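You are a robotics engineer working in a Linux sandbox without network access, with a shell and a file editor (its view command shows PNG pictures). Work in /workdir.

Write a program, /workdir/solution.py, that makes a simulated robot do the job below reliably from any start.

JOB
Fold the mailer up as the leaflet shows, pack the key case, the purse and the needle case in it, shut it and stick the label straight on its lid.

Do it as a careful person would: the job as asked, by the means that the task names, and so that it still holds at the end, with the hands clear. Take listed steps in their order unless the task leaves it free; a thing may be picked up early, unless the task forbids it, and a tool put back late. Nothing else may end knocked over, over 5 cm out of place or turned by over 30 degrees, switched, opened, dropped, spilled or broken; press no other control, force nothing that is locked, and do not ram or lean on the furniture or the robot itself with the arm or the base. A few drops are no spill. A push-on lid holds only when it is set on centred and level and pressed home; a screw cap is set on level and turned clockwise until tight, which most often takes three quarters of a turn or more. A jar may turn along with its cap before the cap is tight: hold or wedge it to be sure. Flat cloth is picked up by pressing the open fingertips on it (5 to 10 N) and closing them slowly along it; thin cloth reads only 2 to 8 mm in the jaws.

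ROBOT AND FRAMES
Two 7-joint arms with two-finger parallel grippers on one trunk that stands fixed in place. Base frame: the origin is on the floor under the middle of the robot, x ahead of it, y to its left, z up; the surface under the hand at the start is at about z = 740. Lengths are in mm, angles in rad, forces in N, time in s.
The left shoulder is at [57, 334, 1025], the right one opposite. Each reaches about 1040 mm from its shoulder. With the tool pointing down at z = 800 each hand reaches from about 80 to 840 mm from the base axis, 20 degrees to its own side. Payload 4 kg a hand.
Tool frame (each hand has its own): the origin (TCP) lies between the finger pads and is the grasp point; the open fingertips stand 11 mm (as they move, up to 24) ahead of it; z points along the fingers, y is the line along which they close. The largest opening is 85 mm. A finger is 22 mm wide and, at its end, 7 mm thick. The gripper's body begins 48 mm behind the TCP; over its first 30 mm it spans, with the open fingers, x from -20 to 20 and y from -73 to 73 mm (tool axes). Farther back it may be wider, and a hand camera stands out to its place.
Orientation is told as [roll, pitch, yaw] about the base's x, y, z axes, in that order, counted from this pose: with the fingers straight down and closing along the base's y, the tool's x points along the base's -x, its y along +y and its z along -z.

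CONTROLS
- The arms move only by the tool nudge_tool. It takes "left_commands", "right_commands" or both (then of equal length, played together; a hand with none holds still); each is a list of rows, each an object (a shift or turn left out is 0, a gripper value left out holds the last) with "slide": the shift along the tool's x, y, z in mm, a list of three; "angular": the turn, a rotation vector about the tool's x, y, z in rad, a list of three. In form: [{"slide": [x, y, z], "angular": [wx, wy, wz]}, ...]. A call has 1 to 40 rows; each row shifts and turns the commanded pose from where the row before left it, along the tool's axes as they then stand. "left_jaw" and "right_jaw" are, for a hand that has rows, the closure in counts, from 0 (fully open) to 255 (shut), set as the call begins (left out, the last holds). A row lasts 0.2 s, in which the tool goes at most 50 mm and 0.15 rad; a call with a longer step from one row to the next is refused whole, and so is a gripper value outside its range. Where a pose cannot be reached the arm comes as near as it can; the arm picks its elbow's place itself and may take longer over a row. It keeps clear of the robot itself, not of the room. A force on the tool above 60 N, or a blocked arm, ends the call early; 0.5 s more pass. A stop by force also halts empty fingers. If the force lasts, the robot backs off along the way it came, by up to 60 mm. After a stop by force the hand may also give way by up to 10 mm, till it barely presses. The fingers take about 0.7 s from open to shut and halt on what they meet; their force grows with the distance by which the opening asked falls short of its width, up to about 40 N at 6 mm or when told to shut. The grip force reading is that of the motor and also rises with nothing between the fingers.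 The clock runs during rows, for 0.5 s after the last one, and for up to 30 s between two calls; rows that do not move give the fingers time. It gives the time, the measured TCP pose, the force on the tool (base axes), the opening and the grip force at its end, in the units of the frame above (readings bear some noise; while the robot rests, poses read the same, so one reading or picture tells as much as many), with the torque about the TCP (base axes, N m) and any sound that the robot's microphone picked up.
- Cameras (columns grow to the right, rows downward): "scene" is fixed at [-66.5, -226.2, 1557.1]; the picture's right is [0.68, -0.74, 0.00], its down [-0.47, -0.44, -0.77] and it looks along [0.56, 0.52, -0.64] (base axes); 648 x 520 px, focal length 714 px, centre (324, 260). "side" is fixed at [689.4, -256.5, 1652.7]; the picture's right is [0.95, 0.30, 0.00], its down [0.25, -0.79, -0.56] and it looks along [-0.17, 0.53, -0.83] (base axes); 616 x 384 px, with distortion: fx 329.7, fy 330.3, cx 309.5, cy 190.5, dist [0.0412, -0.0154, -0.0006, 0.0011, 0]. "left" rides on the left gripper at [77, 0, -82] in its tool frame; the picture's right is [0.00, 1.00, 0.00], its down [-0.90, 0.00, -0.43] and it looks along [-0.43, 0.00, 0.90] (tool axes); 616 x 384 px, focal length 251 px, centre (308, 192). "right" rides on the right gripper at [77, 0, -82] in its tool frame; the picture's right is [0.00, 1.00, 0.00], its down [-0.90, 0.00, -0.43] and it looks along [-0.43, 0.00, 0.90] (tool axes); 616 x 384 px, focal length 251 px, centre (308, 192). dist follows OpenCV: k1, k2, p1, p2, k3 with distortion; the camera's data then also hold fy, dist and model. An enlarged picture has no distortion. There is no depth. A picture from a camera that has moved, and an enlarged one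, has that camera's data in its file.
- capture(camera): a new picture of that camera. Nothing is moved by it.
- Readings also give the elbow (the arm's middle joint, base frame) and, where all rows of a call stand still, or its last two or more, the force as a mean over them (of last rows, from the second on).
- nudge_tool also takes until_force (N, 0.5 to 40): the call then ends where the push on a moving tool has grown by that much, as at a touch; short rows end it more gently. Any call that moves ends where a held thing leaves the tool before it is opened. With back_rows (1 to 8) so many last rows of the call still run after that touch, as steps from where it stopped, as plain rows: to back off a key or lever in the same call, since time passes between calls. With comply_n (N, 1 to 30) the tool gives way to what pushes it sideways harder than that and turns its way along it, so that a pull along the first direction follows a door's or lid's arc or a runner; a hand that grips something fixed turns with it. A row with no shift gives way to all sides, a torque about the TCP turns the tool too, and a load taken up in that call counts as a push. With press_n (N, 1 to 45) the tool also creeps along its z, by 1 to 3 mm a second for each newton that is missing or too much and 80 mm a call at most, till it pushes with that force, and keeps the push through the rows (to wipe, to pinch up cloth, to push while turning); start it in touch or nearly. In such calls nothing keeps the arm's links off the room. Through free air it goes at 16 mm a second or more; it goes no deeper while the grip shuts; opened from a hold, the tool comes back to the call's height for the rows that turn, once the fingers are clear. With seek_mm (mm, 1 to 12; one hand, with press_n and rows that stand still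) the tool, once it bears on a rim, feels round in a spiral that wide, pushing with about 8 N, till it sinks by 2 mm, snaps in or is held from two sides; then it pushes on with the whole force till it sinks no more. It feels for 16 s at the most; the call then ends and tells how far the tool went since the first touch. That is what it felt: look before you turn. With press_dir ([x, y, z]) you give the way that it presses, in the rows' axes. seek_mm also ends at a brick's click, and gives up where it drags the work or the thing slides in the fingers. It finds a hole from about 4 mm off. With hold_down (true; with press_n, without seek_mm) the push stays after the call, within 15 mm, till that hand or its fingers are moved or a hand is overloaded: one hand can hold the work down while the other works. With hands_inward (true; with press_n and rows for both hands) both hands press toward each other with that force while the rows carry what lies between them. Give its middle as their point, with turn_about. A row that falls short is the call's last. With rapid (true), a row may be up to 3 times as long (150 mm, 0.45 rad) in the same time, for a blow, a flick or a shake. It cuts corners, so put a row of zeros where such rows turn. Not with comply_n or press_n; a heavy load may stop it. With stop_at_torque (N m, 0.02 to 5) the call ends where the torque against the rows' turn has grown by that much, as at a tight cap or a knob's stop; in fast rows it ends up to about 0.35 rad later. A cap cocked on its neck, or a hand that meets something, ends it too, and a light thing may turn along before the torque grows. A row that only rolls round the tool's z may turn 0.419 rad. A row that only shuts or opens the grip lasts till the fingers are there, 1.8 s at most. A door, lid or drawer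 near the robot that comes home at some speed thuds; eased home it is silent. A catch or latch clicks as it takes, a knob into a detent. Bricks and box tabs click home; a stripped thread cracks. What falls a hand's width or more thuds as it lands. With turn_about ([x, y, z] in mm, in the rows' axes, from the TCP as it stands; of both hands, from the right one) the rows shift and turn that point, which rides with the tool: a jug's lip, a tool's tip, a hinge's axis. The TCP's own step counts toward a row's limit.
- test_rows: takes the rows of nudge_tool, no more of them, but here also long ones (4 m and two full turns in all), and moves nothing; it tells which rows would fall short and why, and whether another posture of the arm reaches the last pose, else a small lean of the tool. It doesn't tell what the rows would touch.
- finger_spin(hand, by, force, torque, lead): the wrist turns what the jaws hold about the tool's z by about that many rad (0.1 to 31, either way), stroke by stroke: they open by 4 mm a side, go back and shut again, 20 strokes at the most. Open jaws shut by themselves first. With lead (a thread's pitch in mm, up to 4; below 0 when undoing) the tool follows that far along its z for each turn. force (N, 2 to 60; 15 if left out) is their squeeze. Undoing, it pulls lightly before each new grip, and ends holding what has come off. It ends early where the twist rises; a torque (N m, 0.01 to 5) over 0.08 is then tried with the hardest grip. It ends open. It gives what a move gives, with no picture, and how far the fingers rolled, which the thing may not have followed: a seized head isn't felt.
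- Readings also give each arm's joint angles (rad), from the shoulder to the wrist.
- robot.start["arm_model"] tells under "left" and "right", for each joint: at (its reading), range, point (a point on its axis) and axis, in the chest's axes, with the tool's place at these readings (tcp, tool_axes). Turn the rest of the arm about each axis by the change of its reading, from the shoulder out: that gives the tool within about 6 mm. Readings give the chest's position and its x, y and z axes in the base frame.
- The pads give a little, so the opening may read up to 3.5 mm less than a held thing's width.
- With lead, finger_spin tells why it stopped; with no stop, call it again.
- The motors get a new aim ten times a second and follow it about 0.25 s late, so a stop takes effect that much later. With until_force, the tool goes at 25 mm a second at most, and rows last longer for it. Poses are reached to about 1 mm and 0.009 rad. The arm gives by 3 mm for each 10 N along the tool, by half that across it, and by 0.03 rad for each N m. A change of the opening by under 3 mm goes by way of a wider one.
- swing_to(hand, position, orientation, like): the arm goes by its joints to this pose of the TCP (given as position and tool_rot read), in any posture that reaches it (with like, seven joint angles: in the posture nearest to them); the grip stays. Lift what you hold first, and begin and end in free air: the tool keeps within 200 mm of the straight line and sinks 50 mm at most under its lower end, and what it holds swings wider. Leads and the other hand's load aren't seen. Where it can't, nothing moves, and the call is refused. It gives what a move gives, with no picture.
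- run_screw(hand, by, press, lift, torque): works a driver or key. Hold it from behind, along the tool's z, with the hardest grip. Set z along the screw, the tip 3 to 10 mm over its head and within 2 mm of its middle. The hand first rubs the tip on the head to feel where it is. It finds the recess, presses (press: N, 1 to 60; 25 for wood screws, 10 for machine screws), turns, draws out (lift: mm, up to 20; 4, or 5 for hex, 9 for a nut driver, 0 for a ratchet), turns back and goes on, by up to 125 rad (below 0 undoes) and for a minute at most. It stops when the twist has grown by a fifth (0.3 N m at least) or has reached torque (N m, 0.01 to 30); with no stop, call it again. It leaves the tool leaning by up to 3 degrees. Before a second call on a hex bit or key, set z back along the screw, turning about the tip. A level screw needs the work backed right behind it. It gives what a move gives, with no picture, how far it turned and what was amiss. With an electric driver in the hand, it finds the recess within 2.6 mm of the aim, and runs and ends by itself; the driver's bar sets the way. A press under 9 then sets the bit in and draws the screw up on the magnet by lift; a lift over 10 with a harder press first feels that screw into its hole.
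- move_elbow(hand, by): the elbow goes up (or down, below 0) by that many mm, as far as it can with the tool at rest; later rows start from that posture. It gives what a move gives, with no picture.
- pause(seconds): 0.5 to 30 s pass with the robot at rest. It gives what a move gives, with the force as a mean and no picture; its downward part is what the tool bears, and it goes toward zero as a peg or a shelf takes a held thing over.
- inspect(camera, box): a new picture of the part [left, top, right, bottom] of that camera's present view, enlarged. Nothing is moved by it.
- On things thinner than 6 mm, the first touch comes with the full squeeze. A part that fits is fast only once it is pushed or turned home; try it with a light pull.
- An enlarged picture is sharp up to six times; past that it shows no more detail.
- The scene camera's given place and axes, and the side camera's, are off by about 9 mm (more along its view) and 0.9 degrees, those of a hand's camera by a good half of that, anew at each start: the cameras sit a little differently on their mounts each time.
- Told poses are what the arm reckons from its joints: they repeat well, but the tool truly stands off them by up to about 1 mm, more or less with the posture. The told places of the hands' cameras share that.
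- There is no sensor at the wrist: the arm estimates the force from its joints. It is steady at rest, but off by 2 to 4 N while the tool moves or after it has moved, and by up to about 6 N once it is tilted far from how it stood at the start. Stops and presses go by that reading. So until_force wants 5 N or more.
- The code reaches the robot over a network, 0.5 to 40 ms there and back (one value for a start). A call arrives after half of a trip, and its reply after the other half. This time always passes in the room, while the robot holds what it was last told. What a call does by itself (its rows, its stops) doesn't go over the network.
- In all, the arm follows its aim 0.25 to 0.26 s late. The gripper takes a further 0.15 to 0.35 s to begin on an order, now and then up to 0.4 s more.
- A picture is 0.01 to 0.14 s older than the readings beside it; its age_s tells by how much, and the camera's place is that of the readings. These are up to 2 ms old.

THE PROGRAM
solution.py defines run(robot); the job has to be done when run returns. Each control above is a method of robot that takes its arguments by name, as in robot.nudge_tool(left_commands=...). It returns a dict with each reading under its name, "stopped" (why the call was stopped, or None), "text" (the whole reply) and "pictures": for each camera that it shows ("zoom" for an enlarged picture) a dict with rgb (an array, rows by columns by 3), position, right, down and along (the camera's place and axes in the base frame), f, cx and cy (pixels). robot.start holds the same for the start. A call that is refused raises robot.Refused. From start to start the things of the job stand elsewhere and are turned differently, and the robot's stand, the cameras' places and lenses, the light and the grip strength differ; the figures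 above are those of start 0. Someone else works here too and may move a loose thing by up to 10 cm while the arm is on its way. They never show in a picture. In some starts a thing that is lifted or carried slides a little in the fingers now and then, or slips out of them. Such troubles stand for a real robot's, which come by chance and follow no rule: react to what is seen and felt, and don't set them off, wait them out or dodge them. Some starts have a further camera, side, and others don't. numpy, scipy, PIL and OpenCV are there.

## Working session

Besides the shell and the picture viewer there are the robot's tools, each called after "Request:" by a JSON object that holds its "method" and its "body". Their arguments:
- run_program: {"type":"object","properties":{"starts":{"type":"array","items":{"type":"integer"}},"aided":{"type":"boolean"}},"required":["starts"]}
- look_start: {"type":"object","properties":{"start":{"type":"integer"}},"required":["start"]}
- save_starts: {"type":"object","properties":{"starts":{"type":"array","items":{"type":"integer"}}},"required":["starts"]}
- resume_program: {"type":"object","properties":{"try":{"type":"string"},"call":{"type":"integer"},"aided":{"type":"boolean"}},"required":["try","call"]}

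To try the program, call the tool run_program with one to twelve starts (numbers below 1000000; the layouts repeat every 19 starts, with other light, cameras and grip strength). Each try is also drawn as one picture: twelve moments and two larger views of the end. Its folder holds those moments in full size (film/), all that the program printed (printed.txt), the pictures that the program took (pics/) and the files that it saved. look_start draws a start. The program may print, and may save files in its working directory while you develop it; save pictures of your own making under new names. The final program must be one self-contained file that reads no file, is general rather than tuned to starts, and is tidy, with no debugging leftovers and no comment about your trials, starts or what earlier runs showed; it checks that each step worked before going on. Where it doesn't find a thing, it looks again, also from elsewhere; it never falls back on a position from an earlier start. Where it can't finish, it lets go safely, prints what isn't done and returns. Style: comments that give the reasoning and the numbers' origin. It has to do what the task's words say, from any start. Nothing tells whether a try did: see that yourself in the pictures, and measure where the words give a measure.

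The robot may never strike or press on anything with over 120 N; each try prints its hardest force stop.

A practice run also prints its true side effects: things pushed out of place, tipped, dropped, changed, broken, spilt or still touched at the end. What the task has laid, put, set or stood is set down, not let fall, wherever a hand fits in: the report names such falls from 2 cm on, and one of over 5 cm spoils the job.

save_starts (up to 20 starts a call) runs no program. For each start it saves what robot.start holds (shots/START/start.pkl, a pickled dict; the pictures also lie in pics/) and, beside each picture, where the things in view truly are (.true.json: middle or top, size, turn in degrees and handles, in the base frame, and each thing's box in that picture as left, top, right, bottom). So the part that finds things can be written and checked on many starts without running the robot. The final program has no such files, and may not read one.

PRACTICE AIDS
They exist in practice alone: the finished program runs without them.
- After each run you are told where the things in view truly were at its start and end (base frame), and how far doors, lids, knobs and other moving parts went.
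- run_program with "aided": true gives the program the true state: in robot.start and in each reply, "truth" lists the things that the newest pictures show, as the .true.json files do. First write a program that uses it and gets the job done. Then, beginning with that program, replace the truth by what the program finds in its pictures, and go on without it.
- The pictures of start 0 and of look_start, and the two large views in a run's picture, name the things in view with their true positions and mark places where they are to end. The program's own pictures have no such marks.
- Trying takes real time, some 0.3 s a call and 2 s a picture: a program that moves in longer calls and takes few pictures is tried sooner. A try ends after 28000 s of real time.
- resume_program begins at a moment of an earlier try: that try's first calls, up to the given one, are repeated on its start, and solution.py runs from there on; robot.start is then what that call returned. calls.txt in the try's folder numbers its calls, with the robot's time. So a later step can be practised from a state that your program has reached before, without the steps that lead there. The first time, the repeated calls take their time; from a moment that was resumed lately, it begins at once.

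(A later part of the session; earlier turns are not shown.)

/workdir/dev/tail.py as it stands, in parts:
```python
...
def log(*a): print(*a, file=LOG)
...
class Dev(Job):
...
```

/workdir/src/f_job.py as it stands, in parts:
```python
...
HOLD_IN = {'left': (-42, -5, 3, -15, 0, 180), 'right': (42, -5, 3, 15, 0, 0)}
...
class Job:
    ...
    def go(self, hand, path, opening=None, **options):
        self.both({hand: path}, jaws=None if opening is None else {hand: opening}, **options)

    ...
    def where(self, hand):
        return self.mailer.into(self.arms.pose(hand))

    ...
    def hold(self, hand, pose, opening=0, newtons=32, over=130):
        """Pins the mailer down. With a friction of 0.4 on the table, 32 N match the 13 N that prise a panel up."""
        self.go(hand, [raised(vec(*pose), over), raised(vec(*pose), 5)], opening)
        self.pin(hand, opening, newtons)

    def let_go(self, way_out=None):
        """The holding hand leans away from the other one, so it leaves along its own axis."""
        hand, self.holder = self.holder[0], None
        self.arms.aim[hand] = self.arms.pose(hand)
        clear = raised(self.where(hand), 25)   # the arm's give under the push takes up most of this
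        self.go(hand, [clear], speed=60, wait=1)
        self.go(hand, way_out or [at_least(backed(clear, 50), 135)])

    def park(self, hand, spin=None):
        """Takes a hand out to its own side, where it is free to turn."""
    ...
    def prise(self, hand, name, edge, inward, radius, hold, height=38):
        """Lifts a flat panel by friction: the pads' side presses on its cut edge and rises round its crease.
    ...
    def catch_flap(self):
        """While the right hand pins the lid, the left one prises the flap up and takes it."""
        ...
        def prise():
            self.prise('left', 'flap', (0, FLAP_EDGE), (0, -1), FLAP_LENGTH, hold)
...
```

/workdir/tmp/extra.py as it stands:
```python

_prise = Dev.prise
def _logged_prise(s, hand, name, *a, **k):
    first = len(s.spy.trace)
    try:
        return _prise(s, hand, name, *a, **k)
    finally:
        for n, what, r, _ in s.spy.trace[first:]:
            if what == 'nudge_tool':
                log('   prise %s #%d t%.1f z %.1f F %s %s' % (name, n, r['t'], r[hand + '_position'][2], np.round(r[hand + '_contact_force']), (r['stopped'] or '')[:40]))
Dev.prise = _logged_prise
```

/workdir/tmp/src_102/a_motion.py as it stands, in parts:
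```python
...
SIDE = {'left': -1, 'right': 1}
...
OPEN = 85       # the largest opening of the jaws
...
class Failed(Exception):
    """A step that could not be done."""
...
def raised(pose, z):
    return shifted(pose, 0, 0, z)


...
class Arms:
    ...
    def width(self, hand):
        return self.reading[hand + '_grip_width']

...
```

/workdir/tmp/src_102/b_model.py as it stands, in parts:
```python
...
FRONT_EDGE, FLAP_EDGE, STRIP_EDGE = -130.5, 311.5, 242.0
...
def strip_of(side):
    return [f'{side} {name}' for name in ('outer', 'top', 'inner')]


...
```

Request:
{"method": "run_program", "body": {"starts": [154,157,148,159,160,162], "aided": true}}

```text
start 154: the program ran to its end; ended at 110 s after 69 calls; force stops 0; side effects: none; picture: runs/103_start154/film.png
truly, at the start (base frame, mm): mailer middle [451.0, 257.0, 741.0], turned -97.0 degrees; key case middle [398.0, 598.0, 748.0], turned -158.0 degrees; mailer inside top [454.0, 257.0, 743.0], turned -97.0 degrees; purse middle [427.0, 734.0, 749.0], turned -160.0 degrees; needle case middle [673.0, 538.0, 748.0], turned -25.0 degrees; label middle [777.0, 87.0, 815.0], turned -72.0 degrees; mailer right inner wall middle [426.0, 50.0, 741.0], turned to 0.0 degrees (shut 90.0, open 0.0); mailer right wall top middle [430.0, 87.0, 741.0], turned to 0.0 degrees (shut 90.0, open 0.0); mailer right outer wall middle [435.0, 125.0, 741.0], turned to 0.0 degrees (shut 90.0, open 0.0); mailer right front ear middle [342.0, 147.0, 741.0], turned to -0.0 degrees (shut 90.0, open 0.0); mailer left inner wall middle [475.0, 464.0, 741.0], turned to 0.0 degrees (shut 90.0, open 0.0); mailer left front ear middle [371.0, 390.0, 741.0], turned to -0.0 degrees (shut 90.0, open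 0.0); mailer left wall top middle [471.0, 427.0, 741.0], turned to 0.0 degrees (shut 90.0, open 0.0); mailer left outer wall middle [466.0, 389.0, 741.0], turned to 0.0 degrees (shut 90.0, open 0.0); mailer right back ear middle [530.0, 124.0, 741.0], turned to 0.0 degrees (shut 90.0, open 0.0); top frame middle [415.0, -205.0, 761.0], turned -90.0 degrees
truly, at the end (base frame, mm): mailer middle [458.0, 287.0, 742.0], turned -91.0 degrees; key case middle [398.0, 598.0, 748.0], turned -158.0 degrees; mailer inside top [462.0, 287.0, 743.0], turned -91.0 degrees; purse middle [427.0, 734.0, 749.0], turned -160.0 degrees; needle case middle [673.0, 538.0, 748.0], turned -25.0 degrees; label middle [777.0, 87.0, 815.0], turned -72.0 degrees; mailer front wall middle [393.0, 288.0, 776.0], turned to 84.2 degrees (shut 90.0, open 0.0); mailer left front ear middle [392.0, 411.0, 774.0], turned to -6.0 degrees (shut 90.0, open 0.0); mailer right front ear middle [388.0, 166.0, 774.0], turned to -6.0 degrees (shut 90.0, open 0.0); mailer back wall middle [554.0, 286.0, 742.0], turned to 0.0 degrees (shut 90.0, open 0.0); mailer right outer wall middle [456.0, 154.0, 742.0], turned to 0.0 degrees (shut 90.0, open 0.0); mailer right back ear middle [550.0, 163.0, 742.0], turned to 0.3 degrees (shut 90.0, open 0.0); mailer right wall top middle [455.0, 116.0, 742.0], turned to -0.0 degrees (shut 90.0, open 0.0); mailer right inner wall middle [454.0, 79.0, 742.0], turned to -0.0 degrees (shut 90.0, open 0.0); mailer left outer wall middle [460.0, 420.0, 742.0], turned to 0.0 degrees (shut 90.0, open 0.0); mailer lid middle [648.0, 284.0, 742.0], turned to -0.0 degrees (shut 90.0, open 0.0)
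truly, parts that move: mailer right inner wall turns from 90 (shut) to 0 (open) degrees: 0 at the start, 0 to 0 on the way, -0 at the end; mailer right wall top turns from 90 (shut) to 0 (open) degrees: 0 at the start, 0 to 0 on the way, -0 at the end; mailer right outer wall turns from 90 (shut) to 0 (open) degrees: 0 at the start, 0 to 0.1 on the way, 0 at the end; mailer right front ear turns from 90 (shut) to 0 (open) degrees: -0 at the start, -18 to 0.1 on the way, -6 at the end; mailer left inner wall turns from 90 (shut) to 0 (open) degrees: 0 at the start, 0 to 0 on the way, 0 at the end; mailer left front ear turns from 90 (shut) to 0 (open) degrees: -0 at the start, -18 to -0 on the way, -6 at the end; mailer left wall top turns from 90 (shut) to 0 (open) degrees: 0 at the start, 0 to 0 on the way, -0 at the end; mailer left outer wall turns from 90 (shut) to 0 (open) degrees: 0 at the start, 0 to 0.5 on the way, 0 at the end
OK t110 real 222

start 157: the program ran to its end; ended at 153 s after 96 calls; force stops 0; side effects: none; picture: runs/103_start157/film.png
truly, at the start (base frame, mm): mailer middle [472.0, 286.0, 741.0], turned -111.0 degrees; key case middle [408.0, 636.0, 748.0], turned -71.0 degrees; mailer inside top [476.0, 285.0, 743.0], turned -111.0 degrees; purse middle [308.0, 635.0, 749.0], turned -114.0 degrees; needle case middle [553.0, 682.0, 748.0], turned 176.0 degrees; label middle [587.0, 20.0, 815.0], turned -124.0 degrees; mailer right inner wall middle [398.0, 92.0, 742.0], turned to 0.0 degrees (shut 90.0, open 0.0); mailer right wall top middle [412.0, 126.0, 742.0], turned to 0.0 degrees (shut 90.0, open 0.0); mailer left inner wall middle [546.0, 481.0, 742.0], turned to 0.0 degrees (shut 90.0, open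 0.0); mailer right outer wall middle [425.0, 162.0, 742.0], turned to 0.0 degrees (shut 90.0, open 0.0); mailer left front ear middle [427.0, 434.0, 742.0], turned to 0.0 degrees (shut 90.0, open 0.0); mailer left wall top middle [533.0, 446.0, 742.0], turned to 0.0 degrees (shut 90.0, open 0.0); leather gusset middle [543.0, -153.0, 805.0], turned -90.0 degrees; mailer left outer wall middle [519.0, 411.0, 742.0], turned to 0.0 degrees (shut 90.0, open 0.0); pocket wall middle [484.0, -205.0, 805.0], turned -90.0 degrees; mailer right front ear middle [340.0, 205.0, 741.0], turned to -0.0 degrees (shut 90.0, open 0.0)
truly, at the end (base frame, mm): mailer middle [447.0, 345.0, 741.0], turned -98.0 degrees; key case middle [410.0, 696.0, 748.0], turned 90.0 degrees; mailer inside top [451.0, 345.0, 743.0], turned -98.0 degrees; purse middle [308.0, 635.0, 749.0], turned -114.0 degrees; needle case middle [553.0, 682.0, 748.0], turned 176.0 degrees; label middle [587.0, 20.0, 815.0], turned -124.0 degrees; mailer front wall middle [383.0, 355.0, 776.0], turned to 84.7 degrees (shut 90.0, open 0.0); mailer left front ear middle [398.0, 476.0, 774.0], turned to -7.7 degrees (shut 90.0, open 0.0); mailer right front ear middle [361.0, 234.0, 774.0], turned to -7.7 degrees (shut 90.0, open 0.0); mailer back wall middle [542.0, 331.0, 742.0], turned to 0.0 degrees (shut 90.0, open 0.0); mailer right outer wall middle [427.0, 214.0, 742.0], turned to 0.1 degrees (shut 90.0, open 0.0); mailer right back ear middle [523.0, 210.0, 742.0], turned to 0.1 degrees (shut 90.0, open 0.0); mailer right wall top middle [422.0, 176.0, 742.0], turned to -0.1 degrees (shut 90.0, open 0.0); mailer right inner wall middle [416.0, 139.0, 742.0], turned to -0.0 degrees (shut 90.0, open 0.0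); mailer left outer wall middle [467.0, 477.0, 742.0], turned to 0.0 degrees (shut 90.0, open 0.0); mailer lid middle [635.0, 317.0, 742.0], turned to -0.0 degrees (shut 90.0, open 0.0)
truly, parts that move: mailer right inner wall turns from 90 (shut) to 0 (open) degrees: 0 at the start, 0 to 0 on the way, -0 at the end; mailer right wall top turns from 90 (shut) to 0 (open) degrees: 0 at the start, -0.1 to 0 on the way, -0.1 at the end; mailer left inner wall turns from 90 (shut) to 0 (open) degrees: 0 at the start, 0 to 0 on the way, 0 at the end; mailer right outer wall turns from 90 (shut) to 0 (open) degrees: 0 at the start, 0 to 0.2 on the way, 0.1 at the end; mailer left front ear turns from 90 (shut) to 0 (open) degrees: 0 at the start, -20.1 to 0.1 on the way, -7.7 at the end; mailer left wall top turns from 90 (shut) to 0 (open) degrees: 0 at the start, 0 to 0 on the way, -0 at the end; mailer left outer wall turns from 90 (shut) to 0 (open) degrees: 0 at the start, 0 to 0.4 on the way, 0 at the end; mailer right front ear turns from 90 (shut) to 0 (open) degrees: -0 at the start, -20.1 to 0.1 on the way, -7.7 at the end
OK t153 real 284

start 148: the program ran to its end; ended at 181 s after 120 calls; force stops 0; side effects: none; picture: runs/103_start148/film.png
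truly, at the start (base frame, mm): mailer middle [600.0, 301.0, 741.0], turned -117.0 degrees; key case middle [540.0, 553.0, 748.0], turned -113.0 degrees; mailer inside top [603.0, 300.0, 743.0], turned -117.0 degrees; purse middle [680.0, 652.0, 749.0], turned 77.0 degrees; needle case middle [791.0, 423.0, 748.0], turned -6.0 degrees; label middle [757.0, -6.0, 815.0], turned -103.0 degrees; mailer right inner wall middle [506.0, 116.0, 741.0], turned to 0.0 degrees (shut 90.0, open 0.0); mailer right wall top middle [523.0, 149.0, 741.0], turned to 0.0 degrees (shut 90.0, open 0.0); mailer right outer wall middle [540.0, 183.0, 741.0], turned to 0.0 degrees (shut 90.0, open 0.0); lid middle [80.0, 650.0, 1093.0], turned 0.0 degrees; button tin middle [80.0, 650.0, 1017.0], turned 0.0 degrees; mailer right front ear middle [460.0, 235.0, 741.0], turned to -0.0 degrees (shut 90.0, open 0.0); mailer right back ear middle [629.0, 149.0, 741.0], turned to 0.0 degrees (shut 90.0, open 0.0); mailer left front ear middle [570.0, 453.0, 741.0], turned to -0.0 degrees (shut 90.0, open 0.0); mailer right lid wing middle [720.0, 115.0, 741.0], turned to 0.0 degrees (shut 90.0, open 0.0); mailer front wall middle [514.0, 344.0, 741.0], turned to 0.0 degrees (shut 90.0, open 0.0)
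truly, at the end (base frame, mm): mailer middle [473.0, 316.0, 742.0], turned -99.0 degrees; key case middle [543.0, 649.0, 748.0], turned -89.0 degrees; mailer inside top [477.0, 315.0, 743.0], turned -99.0 degrees; purse middle [680.0, 652.0, 749.0], turned 77.0 degrees; needle case middle [618.0, 756.0, 748.0], turned 90.0 degrees; label middle [757.0, -6.0, 815.0], turned -103.0 degrees; mailer front wall middle [409.0, 327.0, 776.0], turned to 84.2 degrees (shut 90.0, open 0.0); mailer left front ear middle [426.0, 448.0, 774.0], turned to -6.0 degrees (shut 90.0, open 0.0); mailer back wall middle [568.0, 300.0, 742.0], turned to 0.0 degrees (shut 90.0, open 0.0); mailer right front ear middle [386.0, 206.0, 774.0], turned to -6.0 degrees (shut 90.0, open 0.0); mailer right outer wall middle [451.0, 185.0, 742.0], turned to 0.0 degrees (shut 90.0, open 0.0); mailer right back ear middle [547.0, 180.0, 742.0], turned to 0.3 degrees (shut 90.0, open 0.0); mailer right wall top middle [445.0, 147.0, 742.0], turned to -0.0 degrees (shut 90.0, open 0.0); mailer right inner wall middle [439.0, 111.0, 742.0], turned to -0.0 degrees (shut 90.0, open 0.0); mailer left outer wall middle [495.0, 447.0, 742.0], turned to 0.0 degrees (shut 90.0, open 0.0); mailer lid middle [661.0, 285.0, 742.0], turned to -0.0 degrees (shut 90.0, open 0.0)
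truly, parts that move: mailer right inner wall turns from 90 (shut) to 0 (open) degrees: 0 at the start, 0 to 0 on the way, -0 at the end; mailer right wall top turns from 90 (shut) to 0 (open) degrees: 0 at the start, 0 to 0 on the way, -0 at the end; mailer right outer wall turns from 90 (shut) to 0 (open) degrees: 0 at the start, 0 to 0.2 on the way, 0 at the end; mailer right front ear turns from 90 (shut) to 0 (open) degrees: -0 at the start, -17.9 to -0 on the way, -6 at the end; mailer right back ear turns from 90 (shut) to 0 (open) degrees: 0 at the start, 0 to 0.3 on the way, 0.3 at the end; mailer left front ear turns from 90 (shut) to 0 (open) degrees: -0 at the start, -17.9 to 0.2 on the way, -6 at the end; mailer right lid wing turns from 90 (shut) to 0 (open) degrees: 0 at the start, 0 to 0 on the way, 0 at the end; mailer front wall turns from 90 (shut) to 0 (open) degrees: 0 at the start, -0.1 to 142.9 on the way, 84.2 at the end
OK t181 real 323

start 159: the program ran to its end; ended at 180 s after 108 calls; force stops 0; side effects: none; picture: runs/103_start159/film.png
truly, at the start (base frame, mm): mailer middle [446.0, 264.0, 741.0], turned 30.0 degrees; key case middle [495.0, 624.0, 748.0], turned -154.0 degrees; mailer inside top [444.0, 267.0, 743.0], turned 30.0 degrees; purse middle [650.0, 711.0, 749.0], turned 152.0 degrees; needle case middle [645.0, 597.0, 748.0], turned -52.0 degrees; label middle [583.0, -4.0, 815.0], turned -73.0 degrees; mailer right lid wing middle [449.0, 485.0, 741.0], turned to 0.0 degrees (shut 90.0, open 0.0); mailer left front ear middle [388.0, 120.0, 741.0], turned to -0.0 degrees (shut 90.0, open 0.0); mailer right back ear middle [505.0, 407.0, 741.0], turned to 0.0 degrees (shut 90.0,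 open 0.0); mailer left wall top middle [298.0, 178.0, 741.0], turned to -0.0 degrees (shut 90.0, open 0.0); mailer left outer wall middle [331.0, 197.0, 741.0], turned to -0.0 degrees (shut 90.0, open 0.0); mailer left inner wall middle [266.0, 160.0, 741.0], turned to -0.0 degrees (shut 90.0, open 0.0); mailer front wall middle [494.0, 181.0, 741.0], turned to 0.0 degrees (shut 90.0, open 0.0); mailer lid middle [351.0, 429.0, 741.0], turned to -0.0 degrees (shut 90.0, open 0.0); mailer tuck flap middle [306.0, 507.0, 741.0], turned to -0.0 degrees (shut 90.0, open 0.0); mailer right inner wall middle [627.0, 368.0, 741.0], turned to 0.0 degrees (shut 90.0, open 0.0)
truly, at the end (base frame, mm): mailer middle [445.0, 336.0, 742.0], turned -98.0 degrees; key case middle [485.0, 678.0, 748.0], turned -90.0 degrees; mailer inside top [449.0, 336.0, 743.0], turned -98.0 degrees; purse middle [650.0, 711.0, 749.0], turned 152.0 degrees; needle case middle [645.0, 597.0, 748.0], turned -52.0 degrees; label middle [583.0, -4.0, 815.0], turned -73.0 degrees; mailer front wall middle [380.0, 346.0, 776.0], turned to 83.7 degrees (shut 90.0, open 0.0); mailer back wall middle [540.0, 323.0, 742.0], turned to 0.0 degrees (shut 90.0, open 0.0); mailer left front ear middle [396.0, 467.0, 774.0], turned to -4.1 degrees (shut 90.0, open 0.0); mailer right front ear middle [361.0, 225.0, 774.0], turned to -4.1 degrees (shut 90.0, open 0.0); mailer right outer wall middle [426.0, 205.0, 742.0], turned to -0.0 degrees (shut 90.0, open 0.0); mailer right back ear middle [521.0, 202.0, 742.0], turned to 0.1 degrees (shut 90.0, open 0.0); mailer right wall top middle [420.0, 167.0, 741.0], turned to 0.0 degrees (shut 90.0, open 0.0); mailer right inner wall middle [415.0, 130.0, 741.0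], turned to -0.0 degrees (shut 90.0, open 0.0); mailer left outer wall middle [463.0, 468.0, 742.0], turned to 0.0 degrees (shut 90.0, open 0.0); mailer lid middle [633.0, 309.0, 742.0], turned to -0.0 degrees (shut 90.0, open 0.0)
truly, parts that move: mailer right lid wing turns from 90 (shut) to 0 (open) degrees: 0 at the start, 0 to 0.2 on the way, 0.1 at the end; mailer left front ear turns from 90 (shut) to 0 (open) degrees: -0 at the start, -16.1 to 0.3 on the way, -4.1 at the end; mailer right back ear turns from 90 (shut) to 0 (open) degrees: 0 at the start, 0 to 0.1 on the way, 0.1 at the end; mailer left wall top turns from 90 (shut) to 0 (open) degrees: -0 at the start, -0 to 0.1 on the way, -0 at the end; mailer left outer wall turns from 90 (shut) to 0 (open) degrees: -0 at the start, -0 to 0.4 on the way, 0 at the end; mailer left inner wall turns from 90 (shut) to 0 (open) degrees: -0 at the start, -0 to -0 on the way, 0 at the end; mailer front wall turns from 90 (shut) to 0 (open) degrees: 0 at the start, 0 to 142.3 on the way, 83.7 at the end; mailer lid turns from 90 (shut) to 0 (open) degrees: -0 at the start, -0.1 to -0 on the way, -0 at the end
OK t180 real 345

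start 160: the program ran to its end; ended at 179 s after 116 calls; force stops 0; side effects: none; picture: runs/103_start160/film.png
truly, at the start (base frame, mm): mailer middle [372.0, 331.0, 741.0], turned -105.0 degrees; key case middle [326.0, 596.0, 748.0], turned -96.0 degrees; mailer inside top [375.0, 330.0, 743.0], turned -105.0 degrees; purse middle [603.0, 492.0, 749.0], turned -64.0 degrees; needle case middle [460.0, 751.0, 748.0], turned -81.0 degrees; label middle [668.0, 40.0, 815.0], turned -59.0 degrees; mailer right inner wall middle [319.0, 129.0, 741.0], turned to 0.0 degrees (shut 90.0, open 0.0); mailer right wall top middle [328.0, 165.0, 741.0], turned to 0.0 degrees (shut 90.0, open 0.0); mailer left wall top middle [415.0, 496.0, 741.0], turned to 0.0 degrees (shut 90.0, open 0.0); mailer left outer wall middle [405.0, 459.0, 741.0], turned to 0.0 degrees (shut 90.0, open 0.0); mailer left front ear middle [311.0, 473.0, 741.0], turned to -0.0 degrees (shut 90.0, open 0.0); mailer left inner wall middle [424.0, 532.0, 741.0], turned to 0.0 degrees (shut 90.0, open 0.0); mailer right back ear middle [432.0, 188.0, 741.0], turned to 0.0 degrees (shut 90.0, open 0.0); leather gusset middle [543.0, -153.0, 805.0], turned -90.0 degrees; mailer right outer wall middle [338.0, 202.0, 741.0], turned to 0.0 degrees (shut 90.0, open 0.0); pocket wall middle [484.0, -205.0, 805.0], turned -90.0 degrees
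truly, at the end (base frame, mm): mailer middle [456.0, 312.0, 742.0], turned -101.0 degrees; key case middle [380.0, 666.0, 748.0], turned 90.0 degrees; mailer inside top [460.0, 311.0, 743.0], turned -101.0 degrees; purse middle [605.0, 619.0, 749.0], turned 90.0 degrees; needle case middle [460.0, 751.0, 748.0], turned -81.0 degrees; label middle [668.0, 40.0, 815.0], turned -59.0 degrees; mailer front wall middle [392.0, 324.0, 776.0], turned to 83.8 degrees (shut 90.0, open 0.0); mailer right front ear middle [368.0, 204.0, 774.0], turned to -0.7 degrees (shut 90.0, open 0.0); mailer left front ear middle [416.0, 444.0, 774.0], turned to -0.7 degrees (shut 90.0, open 0.0); mailer back wall middle [550.0, 293.0, 742.0], turned to 0.0 degrees (shut 90.0, open 0.0); mailer right outer wall middle [430.0, 181.0, 742.0], turned to 0.0 degrees (shut 90.0, open 0.0); mailer right back ear middle [525.0, 173.0, 742.0], turned to 0.0 degrees (shut 90.0, open 0.0); mailer right wall top middle [423.0, 144.0, 742.0], turned to -0.0 degrees (shut 90.0, open 0.0); mailer right inner wall middle [416.0, 107.0, 742.0], turned to -0.0 degrees (shut 90.0, open 0.0); mailer left outer wall middle [482.0, 442.0, 742.0], turned to 0.0 degrees (shut 90.0, open 0.0); mailer lid middle [643.0, 275.0, 742.0], turned to -0.0 degrees (shut 90.0, open 0.0)
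truly, parts that move: mailer right inner wall turns from 90 (shut) to 0 (open) degrees: 0 at the start, 0 to 0 on the way, -0 at the end; mailer right wall top turns from 90 (shut) to 0 (open) degrees: 0 at the start, 0 to 0 on the way, -0 at the end; mailer left wall top turns from 90 (shut) to 0 (open) degrees: 0 at the start, -0.1 to 0 on the way, -0.1 at the end; mailer left outer wall turns from 90 (shut) to 0 (open) degrees: 0 at the start, 0 to 0.2 on the way, 0 at the end; mailer left front ear turns from 90 (shut) to 0 (open) degrees: -0 at the start, -15 to -0 on the way, -0.7 at the end; mailer left inner wall turns from 90 (shut) to 0 (open) degrees: 0 at the start, 0 to 0 on the way, -0 at the end; mailer right back ear turns from 90 (shut) to 0 (open) degrees: 0 at the start, 0 to 0 on the way, 0 at the end; mailer right outer wall turns from 90 (shut) to 0 (open) degrees: 0 at the start, 0 to 0.3 on the way, 0 at the end
OK t180 real 322

start 162: the program ran to its end; ended at 146 s after 94 calls; force stops 0; side effects: none; picture: runs/103_start162/film.png
truly, at the start (base frame, mm): mailer middle [451.0, 184.0, 741.0], turned -98.0 degrees; key case middle [347.0, 659.0, 748.0], turned 16.0 degrees; mailer inside top [455.0, 184.0, 743.0], turned -98.0 degrees; purse middle [343.0, 552.0, 749.0], turned 100.0 degrees; needle case middle [603.0, 603.0, 748.0], turned 92.0 degrees; label middle [672.0, -25.0, 815.0], turned -119.0 degrees; mailer right wall top middle [429.0, 15.0, 741.0], turned to 0.0 degrees (shut 90.0, open 0.0); mailer right inner wall middle [424.0, -22.0, 741.0], turned to 0.0 degrees (shut 90.0, open 0.0); mailer right outer wall middle [434.0, 53.0, 741.0], turned to 0.0 degrees (shut 90.0, open 0.0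); mailer right front ear middle [341.0, 76.0, 741.0], turned to -0.0 degrees (shut 90.0, open 0.0); mailer right back ear middle [529.0, 50.0, 741.0], turned to 0.0 degrees (shut 90.0, open 0.0); mailer front wall middle [357.0, 197.0, 741.0], turned to 0.0 degrees (shut 90.0, open 0.0); leather gusset middle [543.0, -203.0, 805.0], turned -90.0 degrees; pocket wall middle [484.0, -255.0, 805.0], turned -90.0 degrees; mailer back wall middle [547.0, 172.0, 741.0], turned to -0.0 degrees (shut 90.0, open 0.0); top frame middle [365.0, -255.0, 761.0], turned -90.0 degrees
truly, at the end (base frame, mm): mailer middle [459.0, 288.0, 742.0], turned -94.0 degrees; key case middle [347.0, 659.0, 748.0], turned 16.0 degrees; mailer inside top [463.0, 288.0, 743.0], turned -94.0 degrees; purse middle [470.0, 635.0, 749.0], turned -91.0 degrees; needle case middle [603.0, 603.0, 748.0], turned 92.0 degrees; label middle [672.0, -25.0, 815.0], turned -119.0 degrees; mailer front wall middle [394.0, 293.0, 776.0], turned to 84.0 degrees (shut 90.0, open 0.0); mailer left front ear middle [402.0, 416.0, 774.0], turned to -5.1 degrees (shut 90.0, open 0.0); mailer right front ear middle [383.0, 172.0, 774.0], turned to -5.1 degrees (shut 90.0, open 0.0); mailer back wall middle [555.0, 281.0, 742.0], turned to 0.0 degrees (shut 90.0, open 0.0); mailer right outer wall middle [449.0, 156.0, 742.0], turned to 0.0 degrees (shut 90.0, open 0.0); mailer right back ear middle [544.0, 159.0, 742.0], turned to 0.1 degrees (shut 90.0, open 0.0); mailer right wall top middle [446.0, 118.0, 742.0], turned to 0.0 degrees (shut 90.0, open 0.0); mailer right inner wall middle [443.0, 81.0, 742.0], turned to -0.0 degrees (shut 90.0, open 0.0); mailer left outer wall middle [470.0, 421.0, 742.0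], turned to 0.0 degrees (shut 90.0, open 0.0); mailer lid middle [649.0, 274.0, 742.0], turned to -0.0 degrees (shut 90.0, open 0.0)
truly, parts that move: mailer right wall top turns from 90 (shut) to 0 (open) degrees: 0 at the start, 0 to 0.1 on the way, 0 at the end; mailer right inner wall turns from 90 (shut) to 0 (open) degrees: 0 at the start, 0 to 0 on the way, -0 at the end; mailer right outer wall turns from 90 (shut) to 0 (open) degrees: 0 at the start, 0 to 0.2 on the way, 0 at the end; mailer right front ear turns from 90 (shut) to 0 (open) degrees: -0 at the start, -17 to 0.1 on the way, -5.1 at the end; mailer right back ear turns from 90 (shut) to 0 (open) degrees: 0 at the start, 0 to 0.1 on the way, 0.1 at the end; mailer front wall turns from 90 (shut) to 0 (open) degrees: 0 at the start, 0 to 142.6 on the way, 84 at the end; mailer back wall turns from 90 (shut) to 0 (open) degrees: -0 at the start, -0 to -0 on the way, 0 at the end; mailer right lid wing turns from 90 (shut) to 0 (open) degrees: 0 at the start, 0 to 0 on the way, 0 at the end
OK t146 real 287
```

```bash
cd /workdir; for s in 154 157 148 159 160 162; do echo == $s; grep -E "prise|STOP|front=" runs/103_start$s/log.txt | cut -c1-130; done; sed -n 585,602p src/f_job.py
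```

```text
== 154
#60 t87 front_wall measure at [461 289] -91 err [-1.2  1.1] 0.1 front=9(9) | q0.11 
   prise front #53 t74.6 z 768.1 F [-0.  1.  1.] 
   prise front #54 t76.3 z 763.7 F [0. 2. 9.] 
   prise front #55 t77.8 z 763.9 F [-10.  -0.  11.] 
   prise front #56 t81.2 z 773.2 F [-7.  2. -2.] 
   prise front #57 t84.5 z 800.0 F [-11.   3.   2.] 
   prise front #58 t86.0 z 815.9 F [ 0.  2. -0.] 
#67 t106 front_wall measure at [461 290] -91 err [-1.5  1.1] 0.2 front=84(84) lfe=-8(-6) rfe=-7(-6) | q0.27 
== 157
#87 t130 front_wall measure at [450 347] -98 err [-0.9  0.7] -0.0 front=9(9) | q0.19 
   prise front #80 t117.8 z 767.2 F [ 1. -1.  2.] 
   prise front #81 t119.6 z 763.9 F [ 1. -2. 12.] 
   prise front #82 t121.1 z 764.0 F [-10.   2.  14.] 
   prise front #83 t124.5 z 772.1 F [-8.  6. -1.] 
   prise front #84 t127.6 z 799.0 F [-13.   5.   4.] 
   prise front #85 t128.7 z 815.0 F [ 0. -1.  0.] 
#94 t150 front_wall measure at [450 348] -99 err [-1.   1.5] 0.2 front=84(85) lfe=-9(-8) rfe=-8(-8) | q0.40 
== 148
  #43 STOP stopped in row 2 (left hand): the held thing left the tool; the commanded pose is now the measured one
  #44 STOP stopped in row 1 (left hand): the held thing left the tool; the commanded pose is now the measured one
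#111 t158 front_wall measure at [477 317] -100 err [-1.3  0.1] 0.2 front=11(12) | q0.09 
   prise front #104 t145.6 z 768.7 F [ 2. -0.  0.] 
   prise front #105 t147.3 z 761.2 F [2. 1. 0.] 
   prise front #106 t148.9 z 761.0 F [-8.  3.  1.] 
   prise front #107 t152.2 z 772.5 F [-8.  4. -3.] 
   prise front #108 t155.3 z 801.1 F [-7.  4.  1.] 
   prise front #109 t156.6 z 815.9 F [ 1.  0. -1.] 
#118 t177 front_wall measure at [477 318] -99 err [-0.8  1. ] -0.2 front=84(84) lfe=-7(-6) rfe=-6(-6) | q0.28 
== 159
#99 t157 front_wall measure at [449 339] -98 err [-3.  -1.5] 0.3 front=11(10) | q0.11 
   prise front #92 t144.4 z 769.4 F [1. 0. 0.] 
   prise front #93 t146.1 z 763.6 F [ 0. -2.  3.] 
   prise front #94 t147.7 z 763.8 F [-8.  3.  6.] 
   prise front #95 t150.9 z 773.5 F [-7.  3. -3.] 
   prise front #96 t154.3 z 800.8 F [-14.   5.   2.] 
   prise front #97 t155.6 z 816.3 F [ 1. -2. -2.] 
#106 t176 front_wall measure at [449 339] -98 err [-3.3 -0.9] 0.6 front=84(84) lfe=-5(-4) rfe=-5(-4) | q0.38 
== 160
#107 t157 front_wall measure at [459 313] -101 err [-1.8 -0.8] 0.3 front=8(8) | q0.13 
   prise front #100 t144.8 z 767.0 F [ 2. -0. -1.] 
   prise front #101 t146.5 z 763.9 F [ 1. -0. 11.] 
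   prise front #102 t148.0 z 763.9 F [-9.  4. 10.] 
   prise front #103 t151.3 z 772.6 F [-6.  5. -3.] 
   prise front #104 t154.6 z 798.5 F [-11.   6.  -0.] 
   prise front #105 t155.9 z 814.8 F [ 2.  1. -2.] 
#114 t176 front_wall measure at [459 314] -101 err [-1.3  0.3] 0.2 front=84(84) lfe=-2(-1) rfe=-11(-1) | q0.27 <<< BAD
== 162
#85 t124 front_wall measure at [462 290] -94 err [-1.3  0.8] 0.1 front=9(10) | q0.15 
   prise front #78 t111.7 z 768.1 F [-2.  1.  1.] 
   prise front #79 t113.4 z 763.6 F [-1. -1.  8.] 
   prise front #80 t115.0 z 763.8 F [-12.   2.  11.] 
   prise front #81 t118.3 z 773.4 F [-10.   2.  -0.] 
   prise front #82 t121.4 z 800.1 F [-12.   5.   3.] 
   prise front #83 t122.6 z 816.0 F [-2.  1.  1.] 
#92 t143 front_wall measure at [462 290] -95 err [-1.3  1.3] 0.5 front=84(84) lfe=-6(-5) rfe=-6(-5) | q0.34 
            if m.angles[outer] <= STRIP_UP:
                self.raise_strip(side)
            if self.roll(side) and self.lock(side):
                break
            self.free_strip(side)
        m.angles.update({outer: 90.0, top: 93.0, inner: 87.0, f'{side} front ear': 90.0, f'{side} back ear': 90.0})

    def raise_strip(self, side):
        """Prises a strip's end up and hooks under it to crease the outer wall."""
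        m, s = self.mailer, SIDE[side]
        outer, _, inner = strip_of(side)
        for _ in attempts(f'the {side} wall would not come up'):
            self.go(side, [(s * 255, 0, 60, 0, 0, 90)], 0)
            self.prise(side, inner, (s * STRIP_EDGE, 0), (-s, 0), 72, (0, 0, 90), height=50)
            # The strip is 144 mm long. The hook slips 10 mm under it and draws in toward the top as it rises.
            before, = hook_path(s, (150, 1.8))
            self.go(side, [raised(before, 30), before], HOOK, speed=100)
            self.go(side, hook_path(s, (134, 2.2), (130, 10), (128, 20), (126, 35)), speed=50, loaded=True)
```

```bash
cd /workdir; sed -n 566,586p src/f_job.py; cat >> tmp/extra.py <<'E'

_T0 = time.time()
_both = Dev.both
def _guarded(s, *a, **k):
    if time.time() - _T0 > 520 and not getattr(s, 'late', False):
        s.late = True
        raise Failed('probe time is up')
    return _both(s, *a, **k)
Dev.both = _guarded

def strips(job):
    for side, other in (('right', 'left'), ('left', 'right')):
        job.tag = 'strip ' + side
        job.park(side, 90); job.park(other, HOLD_IN[other][5])
        job.hold(other, HOLD_IN[other])
        s = SIDE[side]
        job.go(side, [(s * 255, 0, 60, 0, 0, 90)], 0)
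        job.prise(side, strip_of(side)[2], (s * STRIP_EDGE, 0), (-s, 0), 72, (0, 0, 90), height=50)
        job.let_go()

def flap_then_strips(job):
    job.tag = 'flap'
    job.catch_flap()
    log('flap caught, width %.1f' % job.arms.width('left'))
    job.go('left', [job.where('left')], OPEN, wait=3)
    job.go('left', [raised(job.where('left'), 120), (-100, 120, 170, 0, 0, 180)])
    strips(job)
E
grep -n "def back_wall" -A22 src/f_job.py; EXTRA=1 dev/build.sh "until='back_wall', extra=flap_then_strips"
```

```text
            if self.holder:
                self.let_go()
            self.park(side, CAMERA_FRONT[side])
            self.park(other, HOLD_IN[other][5])
            self.hold(other, HOLD_IN[other])
            for end in ('back', 'front'):
                self.ear(side, end)
        for end in END:
            self.true_wall(end)

    def side_wall(self, side):
        """Creases a strip, rolls it in and locks it. A strip that gets out of hand is let go and rolled anew."""
        m, s = self.mailer, SIDE[side]
        outer, top, inner = strip_of(side)
        self.park(side, 90)
        self.go(side, [(s * 230, 0, 100, 0, 0, 90)], 0)
        self.look(side, place=3)
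        self.arms.clicks = 0
        for _ in attempts(f'the {side} wall did not lock', 4):
            if m.angles[outer] <= STRIP_UP:
                self.raise_strip(side)
499:    def back_wall(self):
500-        """The left hand dives behind the raised lid and pushes the wall over, just below the lid's crease."""
501-        u = 30
502-
503-        def push(fold):
504-            hold = (0, np.interp(fold, (80, 135), (28, 6)), 90)   # leaning back, so that the hand clears the lid
505-            return touching(*on_panel({'back': fold}, 'back', u, END_CREASE + 55), hold)
506-        self.raise_lid()
507-        # The lid will come down over the whole bottom, so the open right hand pins the right strip.
508-        self.park('right', 180)
509-        self.hold('right', (205, 10, -8, 25, 0, 180), OPEN)
510-        for attempt in attempts('the back wall would not stay up'):
511-            top = 153 + 3 * attempt   # more than the front wall, since the lid's weight pulls it back
512-            self.go('left', [(u, 275, 230, 0, -8, 90), (u, 275, 160, 0, -3, 90), (u, 275, 40, 0, 0, 90),
513-                             (u, 230, 35, 0, 12, 90), (u, 200, 35, 0, 20, 90)], 0)
514-            self.go('left', [(u, 170, 40, 0, 26, 90), (u, 140, 45, 0, 30, 90), push(75)], speed=80)
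515-            self.go('left', [push(fold) for fold in (*range(85, 126, 10), 133, 140, 147, top)], speed=50, loaded=True)
516-            self.arms.wait(8)
517-            self.go('left', [push(fold) for fold in (130, 115, 100, 85, 75)] + [(u, 160, 60, 0, 5, 90)], speed=100)
518-            self.go('left', [(u, 180, 230, 0, 0, 90)])
519-            if self.measure('left', 'back', 40, 110, place=2, lid=3, flap=5) > 75:
520-                break
521-        self.let_go()
2524 solution.py
```

Request:
{"method": "run_program", "body": {"starts": [154,162,157], "aided": true}}

```text
start 154: the program ran to its end; ended at 256 s after 150 calls; force stops 0; side effects: none; picture: runs/104_start154/film.png
truly, at the start (base frame, mm): mailer middle [451.0, 257.0, 741.0], turned -97.0 degrees; key case middle [398.0, 598.0, 748.0], turned -158.0 degrees; mailer inside top [454.0, 257.0, 743.0], turned -97.0 degrees; purse middle [427.0, 734.0, 749.0], turned -160.0 degrees; needle case middle [673.0, 538.0, 748.0], turned -25.0 degrees; label middle [777.0, 87.0, 815.0], turned -72.0 degrees; mailer right inner wall middle [426.0, 50.0, 741.0], turned to 0.0 degrees (shut 90.0, open 0.0); mailer right wall top middle [430.0, 87.0, 741.0], turned to 0.0 degrees (shut 90.0, open 0.0); mailer right outer wall middle [435.0, 125.0, 741.0], turned to 0.0 degrees (shut 90.0, open 0.0); mailer right front ear middle [342.0, 147.0, 741.0], turned to -0.0 degrees (shut 90.0, open 0.0); mailer left inner wall middle [475.0, 464.0, 741.0], turned to 0.0 degrees (shut 90.0, open 0.0); mailer left front ear middle [371.0, 390.0, 741.0], turned to -0.0 degrees (shut 90.0, open 0.0); mailer left wall top middle [471.0, 427.0, 741.0], turned to 0.0 degrees (shut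 90.0, open 0.0); mailer left outer wall middle [466.0, 389.0, 741.0], turned to 0.0 degrees (shut 90.0, open 0.0); mailer right back ear middle [530.0, 124.0, 741.0], turned to 0.0 degrees (shut 90.0, open 0.0); top frame middle [415.0, -205.0, 761.0], turned -90.0 degrees
truly, at the end (base frame, mm): mailer middle [439.0, 306.0, 741.0], turned -94.0 degrees; key case middle [529.0, 650.0, 748.0], turned -90.0 degrees; mailer inside top [443.0, 306.0, 743.0], turned -94.0 degrees; purse middle [427.0, 734.0, 749.0], turned -160.0 degrees; needle case middle [673.0, 538.0, 748.0], turned -25.0 degrees; label middle [777.0, 87.0, 815.0], turned -72.0 degrees; mailer left inner wall middle [454.0, 513.0, 748.0], turned to 11.7 degrees (shut 90.0, open 0.0); mailer left wall top middle [452.0, 476.0, 742.0], turned to -0.5 degrees (shut 90.0, open 0.0); mailer left outer wall middle [449.0, 438.0, 742.0], turned to 0.1 degrees (shut 90.0, open 0.0); mailer front wall middle [374.0, 311.0, 776.0], turned to 83.8 degrees (shut 90.0, open 0.0); mailer right front ear middle [362.0, 189.0, 774.0], turned to -6.0 degrees (shut 90.0, open 0.0); mailer right outer wall middle [429.0, 173.0, 742.0], turned to 0.1 degrees (shut 90.0, open 0.0); mailer left front ear middle [380.0, 433.0, 774.0], turned to -6.0 degrees (shut 90.0, open 0.0); mailer left back ear middle [542.0, 421.0, 742.0], turned to 0.4 degrees (shut 90.0, open 0.0); mailer right back ear middle [524.0, 176.0, 742.0], turned to 0.2 degrees (shut 90.0, open 0.0); mailer back wall middle [535.0, 299.0, 742.0], turned to 0.0 degrees (shut 90.0, open 0.0)
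truly, parts that move: mailer right inner wall turns from 90 (shut) to 0 (open) degrees: 0 at the start, 0 to 37 on the way, 13 at the end; mailer right wall top turns from 90 (shut) to 0 (open) degrees: 0 at the start, -0.8 to 11.3 on the way, -0.8 at the end; mailer right outer wall turns from 90 (shut) to 0 (open) degrees: 0 at the start, -0.1 to 0.2 on the way, 0.1 at the end; mailer right front ear turns from 90 (shut) to 0 (open) degrees: -0 at the start, -18 to 0.1 on the way, -6 at the end; mailer left inner wall turns from 90 (shut) to 0 (open) degrees: 0 at the start, 0 to 33.8 on the way, 11.7 at the end; mailer left front ear turns from 90 (shut) to 0 (open) degrees: -0 at the start, -18 to 0.1 on the way, -6 at the end; mailer left wall top turns from 90 (shut) to 0 (open) degrees: 0 at the start, -0.5 to 13.2 on the way, -0.5 at the end; mailer left outer wall turns from 90 (shut) to 0 (open) degrees: 0 at the start, 0 to 0.3 on the way, 0.1 at the end
OK t256 real 503

start 162: the program ran to its end; ended at 274 s after 162 calls; force stops 0; side effects: none; picture: runs/104_start162/film.png
truly, at the start (base frame, mm): mailer middle [451.0, 184.0, 741.0], turned -98.0 degrees; key case middle [347.0, 659.0, 748.0], turned 16.0 degrees; mailer inside top [455.0, 184.0, 743.0], turned -98.0 degrees; purse middle [343.0, 552.0, 749.0], turned 100.0 degrees; needle case middle [603.0, 603.0, 748.0], turned 92.0 degrees; label middle [672.0, -25.0, 815.0], turned -119.0 degrees; mailer right wall top middle [429.0, 15.0, 741.0], turned to 0.0 degrees (shut 90.0, open 0.0); mailer right inner wall middle [424.0, -22.0, 741.0], turned to 0.0 degrees (shut 90.0, open 0.0); mailer right outer wall middle [434.0, 53.0, 741.0], turned to 0.0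 degrees (shut 90.0, open 0.0); mailer right front ear middle [341.0, 76.0, 741.0], turned to -0.0 degrees (shut 90.0, open 0.0); mailer right back ear middle [529.0, 50.0, 741.0], turned to 0.0 degrees (shut 90.0, open 0.0); mailer front wall middle [357.0, 197.0, 741.0], turned to 0.0 degrees (shut 90.0, open 0.0); leather gusset middle [543.0, -203.0, 805.0], turned -90.0 degrees; pocket wall middle [484.0, -255.0, 805.0], turned -90.0 degrees; mailer back wall middle [547.0, 172.0, 741.0], turned to -0.0 degrees (shut 90.0, open 0.0); top frame middle [365.0, -255.0, 761.0], turned -90.0 degrees
truly, at the end (base frame, mm): mailer middle [443.0, 298.0, 742.0], turned -94.0 degrees; key case middle [347.0, 659.0, 748.0], turned 16.0 degrees; mailer inside top [447.0, 297.0, 743.0], turned -94.0 degrees; purse middle [469.0, 634.0, 749.0], turned -91.0 degrees; needle case middle [603.0, 603.0, 748.0], turned 92.0 degrees; label middle [672.0, -25.0, 815.0], turned -119.0 degrees; mailer right inner wall middle [430.0, 91.0, 752.0], turned to 17.7 degrees (shut 90.0, open 0.0); mailer left inner wall middle [457.0, 505.0, 742.0], turned to 0.0 degrees (shut 90.0, open 0.0); mailer right wall top middle [433.0, 127.0, 742.0], turned to -0.1 degrees (shut 90.0, open 0.0); mailer left wall top middle [454.0, 468.0, 742.0], turned to -0.0 degrees (shut 90.0, open 0.0); mailer right front ear middle [368.0, 180.0, 774.0], turned to -6.4 degrees (shut 90.0, open 0.0); mailer left front ear middle [383.0, 424.0, 774.0], turned to -6.0 degrees (shut 90.0, open 0.0); mailer right outer wall middle [435.0, 165.0, 742.0], turned to 0.0 degrees (shut 90.0, open 0.0); mailer left outer wall middle [452.0, 430.0, 742.0], turned to 0.0 degrees (shut 90.0, open 0.0); mailer right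 back ear middle [530.0, 169.0, 742.0], turned to 0.4 degrees (shut 90.0, open 0.0); mailer left back ear middle [546.0, 414.0, 742.0], turned to 0.2 degrees (shut 90.0, open 0.0)
truly, parts that move: mailer right wall top turns from 90 (shut) to 0 (open) degrees: 0 at the start, -1 to 13.1 on the way, -0.1 at the end; mailer right inner wall turns from 90 (shut) to 0 (open) degrees: 0 at the start, 0 to 43 on the way, 17.7 at the end; mailer right outer wall turns from 90 (shut) to 0 (open) degrees: 0 at the start, -0.1 to 3.9 on the way, 0 at the end; mailer right front ear turns from 90 (shut) to 0 (open) degrees: -0 at the start, -18 to 0.1 on the way, -6.4 at the end; mailer right back ear turns from 90 (shut) to 0 (open) degrees: 0 at the start, 0 to 0.4 on the way, 0.4 at the end; mailer front wall turns from 90 (shut) to 0 (open) degrees: 0 at the start, 0 to 143 on the way, 83.7 at the end; mailer back wall turns from 90 (shut) to 0 (open) degrees: -0 at the start, -0.1 to 0.1 on the way, -0 at the end; mailer right lid wing turns from 90 (shut) to 0 (open) degrees: 0 at the start, 0 to 0.3 on the way, 0.3 at the end
FAILED in strip left probe time is up

start 157: the program ran to its end; ended at 267 s after 158 calls; force stops 0; side effects: none; picture: runs/104_start157/film.png
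truly, at the start (base frame, mm): mailer middle [472.0, 286.0, 741.0], turned -111.0 degrees; key case middle [408.0, 636.0, 748.0], turned -71.0 degrees; mailer inside top [476.0, 285.0, 743.0], turned -111.0 degrees; purse middle [308.0, 635.0, 749.0], turned -114.0 degrees; needle case middle [553.0, 682.0, 748.0], turned 176.0 degrees; label middle [587.0, 20.0, 815.0], turned -124.0 degrees; mailer right inner wall middle [398.0, 92.0, 742.0], turned to 0.0 degrees (shut 90.0, open 0.0); mailer right wall top middle [412.0, 126.0, 742.0], turned to 0.0 degrees (shut 90.0, open 0.0); mailer left inner wall middle [546.0, 481.0, 742.0], turned to 0.0 degrees (shut 90.0, open 0.0); mailer right outer wall middle [425.0, 162.0, 742.0], turned to 0.0 degrees (shut 90.0, open 0.0); mailer left front ear middle [427.0, 434.0, 742.0], turned to 0.0 degrees (shut 90.0, open 0.0); mailer left wall top middle [533.0, 446.0, 742.0], turned to 0.0 degrees (shut 90.0, open 0.0); leather gusset middle [543.0, -153.0, 805.0], turned -90.0 degrees; mailer left outer wall middle [519.0, 411.0, 742.0], turned to 0.0 degrees (shut 90.0, open 0.0); pocket wall middle [484.0, -205.0, 805.0], turned -90.0 degrees; mailer right front ear middle [340.0, 205.0, 741.0], turned to -0.0 degrees (shut 90.0, open 0.0)
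truly, at the end (base frame, mm): mailer middle [427.0, 357.0, 741.0], turned -98.0 degrees; key case middle [409.0, 697.0, 748.0], turned 90.0 degrees; mailer inside top [431.0, 356.0, 743.0], turned -98.0 degrees; purse middle [308.0, 635.0, 749.0], turned -114.0 degrees; needle case middle [553.0, 682.0, 748.0], turned 176.0 degrees; label middle [587.0, 20.0, 815.0], turned -124.0 degrees; mailer left inner wall middle [456.0, 563.0, 748.0], turned to 11.3 degrees (shut 90.0, open 0.0); mailer left wall top middle [451.0, 526.0, 742.0], turned to -0.6 degrees (shut 90.0, open 0.0); mailer left outer wall middle [446.0, 489.0, 742.0], turned to 0.1 degrees (shut 90.0, open 0.0); mailer front wall middle [363.0, 366.0, 776.0], turned to 83.8 degrees (shut 90.0, open 0.0); mailer right front ear middle [343.0, 245.0, 774.0], turned to -6.0 degrees (shut 90.0, open 0.0); mailer right outer wall middle [409.0, 225.0, 742.0], turned to 0.1 degrees (shut 90.0, open 0.0); mailer left front ear middle [377.0, 488.0, 774.0], turned to -6.0 degrees (shut 90.0, open 0.0); mailer left back ear middle [538.0, 465.0, 742.0], turned to 0.1 degrees (shut 90.0, open 0.0); mailer right back ear middle [504.0, 222.0, 742.0], turned to 0.1 degrees (shut 90.0, open 0.0); mailer back wall middle [522.0, 344.0, 741.0], turned to 0.0 degrees (shut 90.0, open 0.0)
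truly, parts that move: mailer right inner wall turns from 90 (shut) to 0 (open) degrees: 0 at the start, 0 to 36.5 on the way, 13 at the end; mailer right wall top turns from 90 (shut) to 0 (open) degrees: 0 at the start, -0.5 to 10.3 on the way, -0.5 at the end; mailer left inner wall turns from 90 (shut) to 0 (open) degrees: 0 at the start, 0 to 32.9 on the way, 11.3 at the end; mailer right outer wall turns from 90 (shut) to 0 (open) degrees: 0 at the start, -0.1 to 0.5 on the way, 0.1 at the end; mailer left front ear turns from 90 (shut) to 0 (open) degrees: 0 at the start, -18 to 0 on the way, -6 at the end; mailer left wall top turns from 90 (shut) to 0 (open) degrees: 0 at the start, -0.6 to 14.2 on the way, -0.6 at the end; mailer left outer wall turns from 90 (shut) to 0 (open) degrees: 0 at the start, 0 to 0.2 on the way, 0.1 at the end; mailer right front ear turns from 90 (shut) to 0 (open) degrees: -0 at the start, -18 to 0.1 on the way, -6 at the end
OK t267 real 495
```

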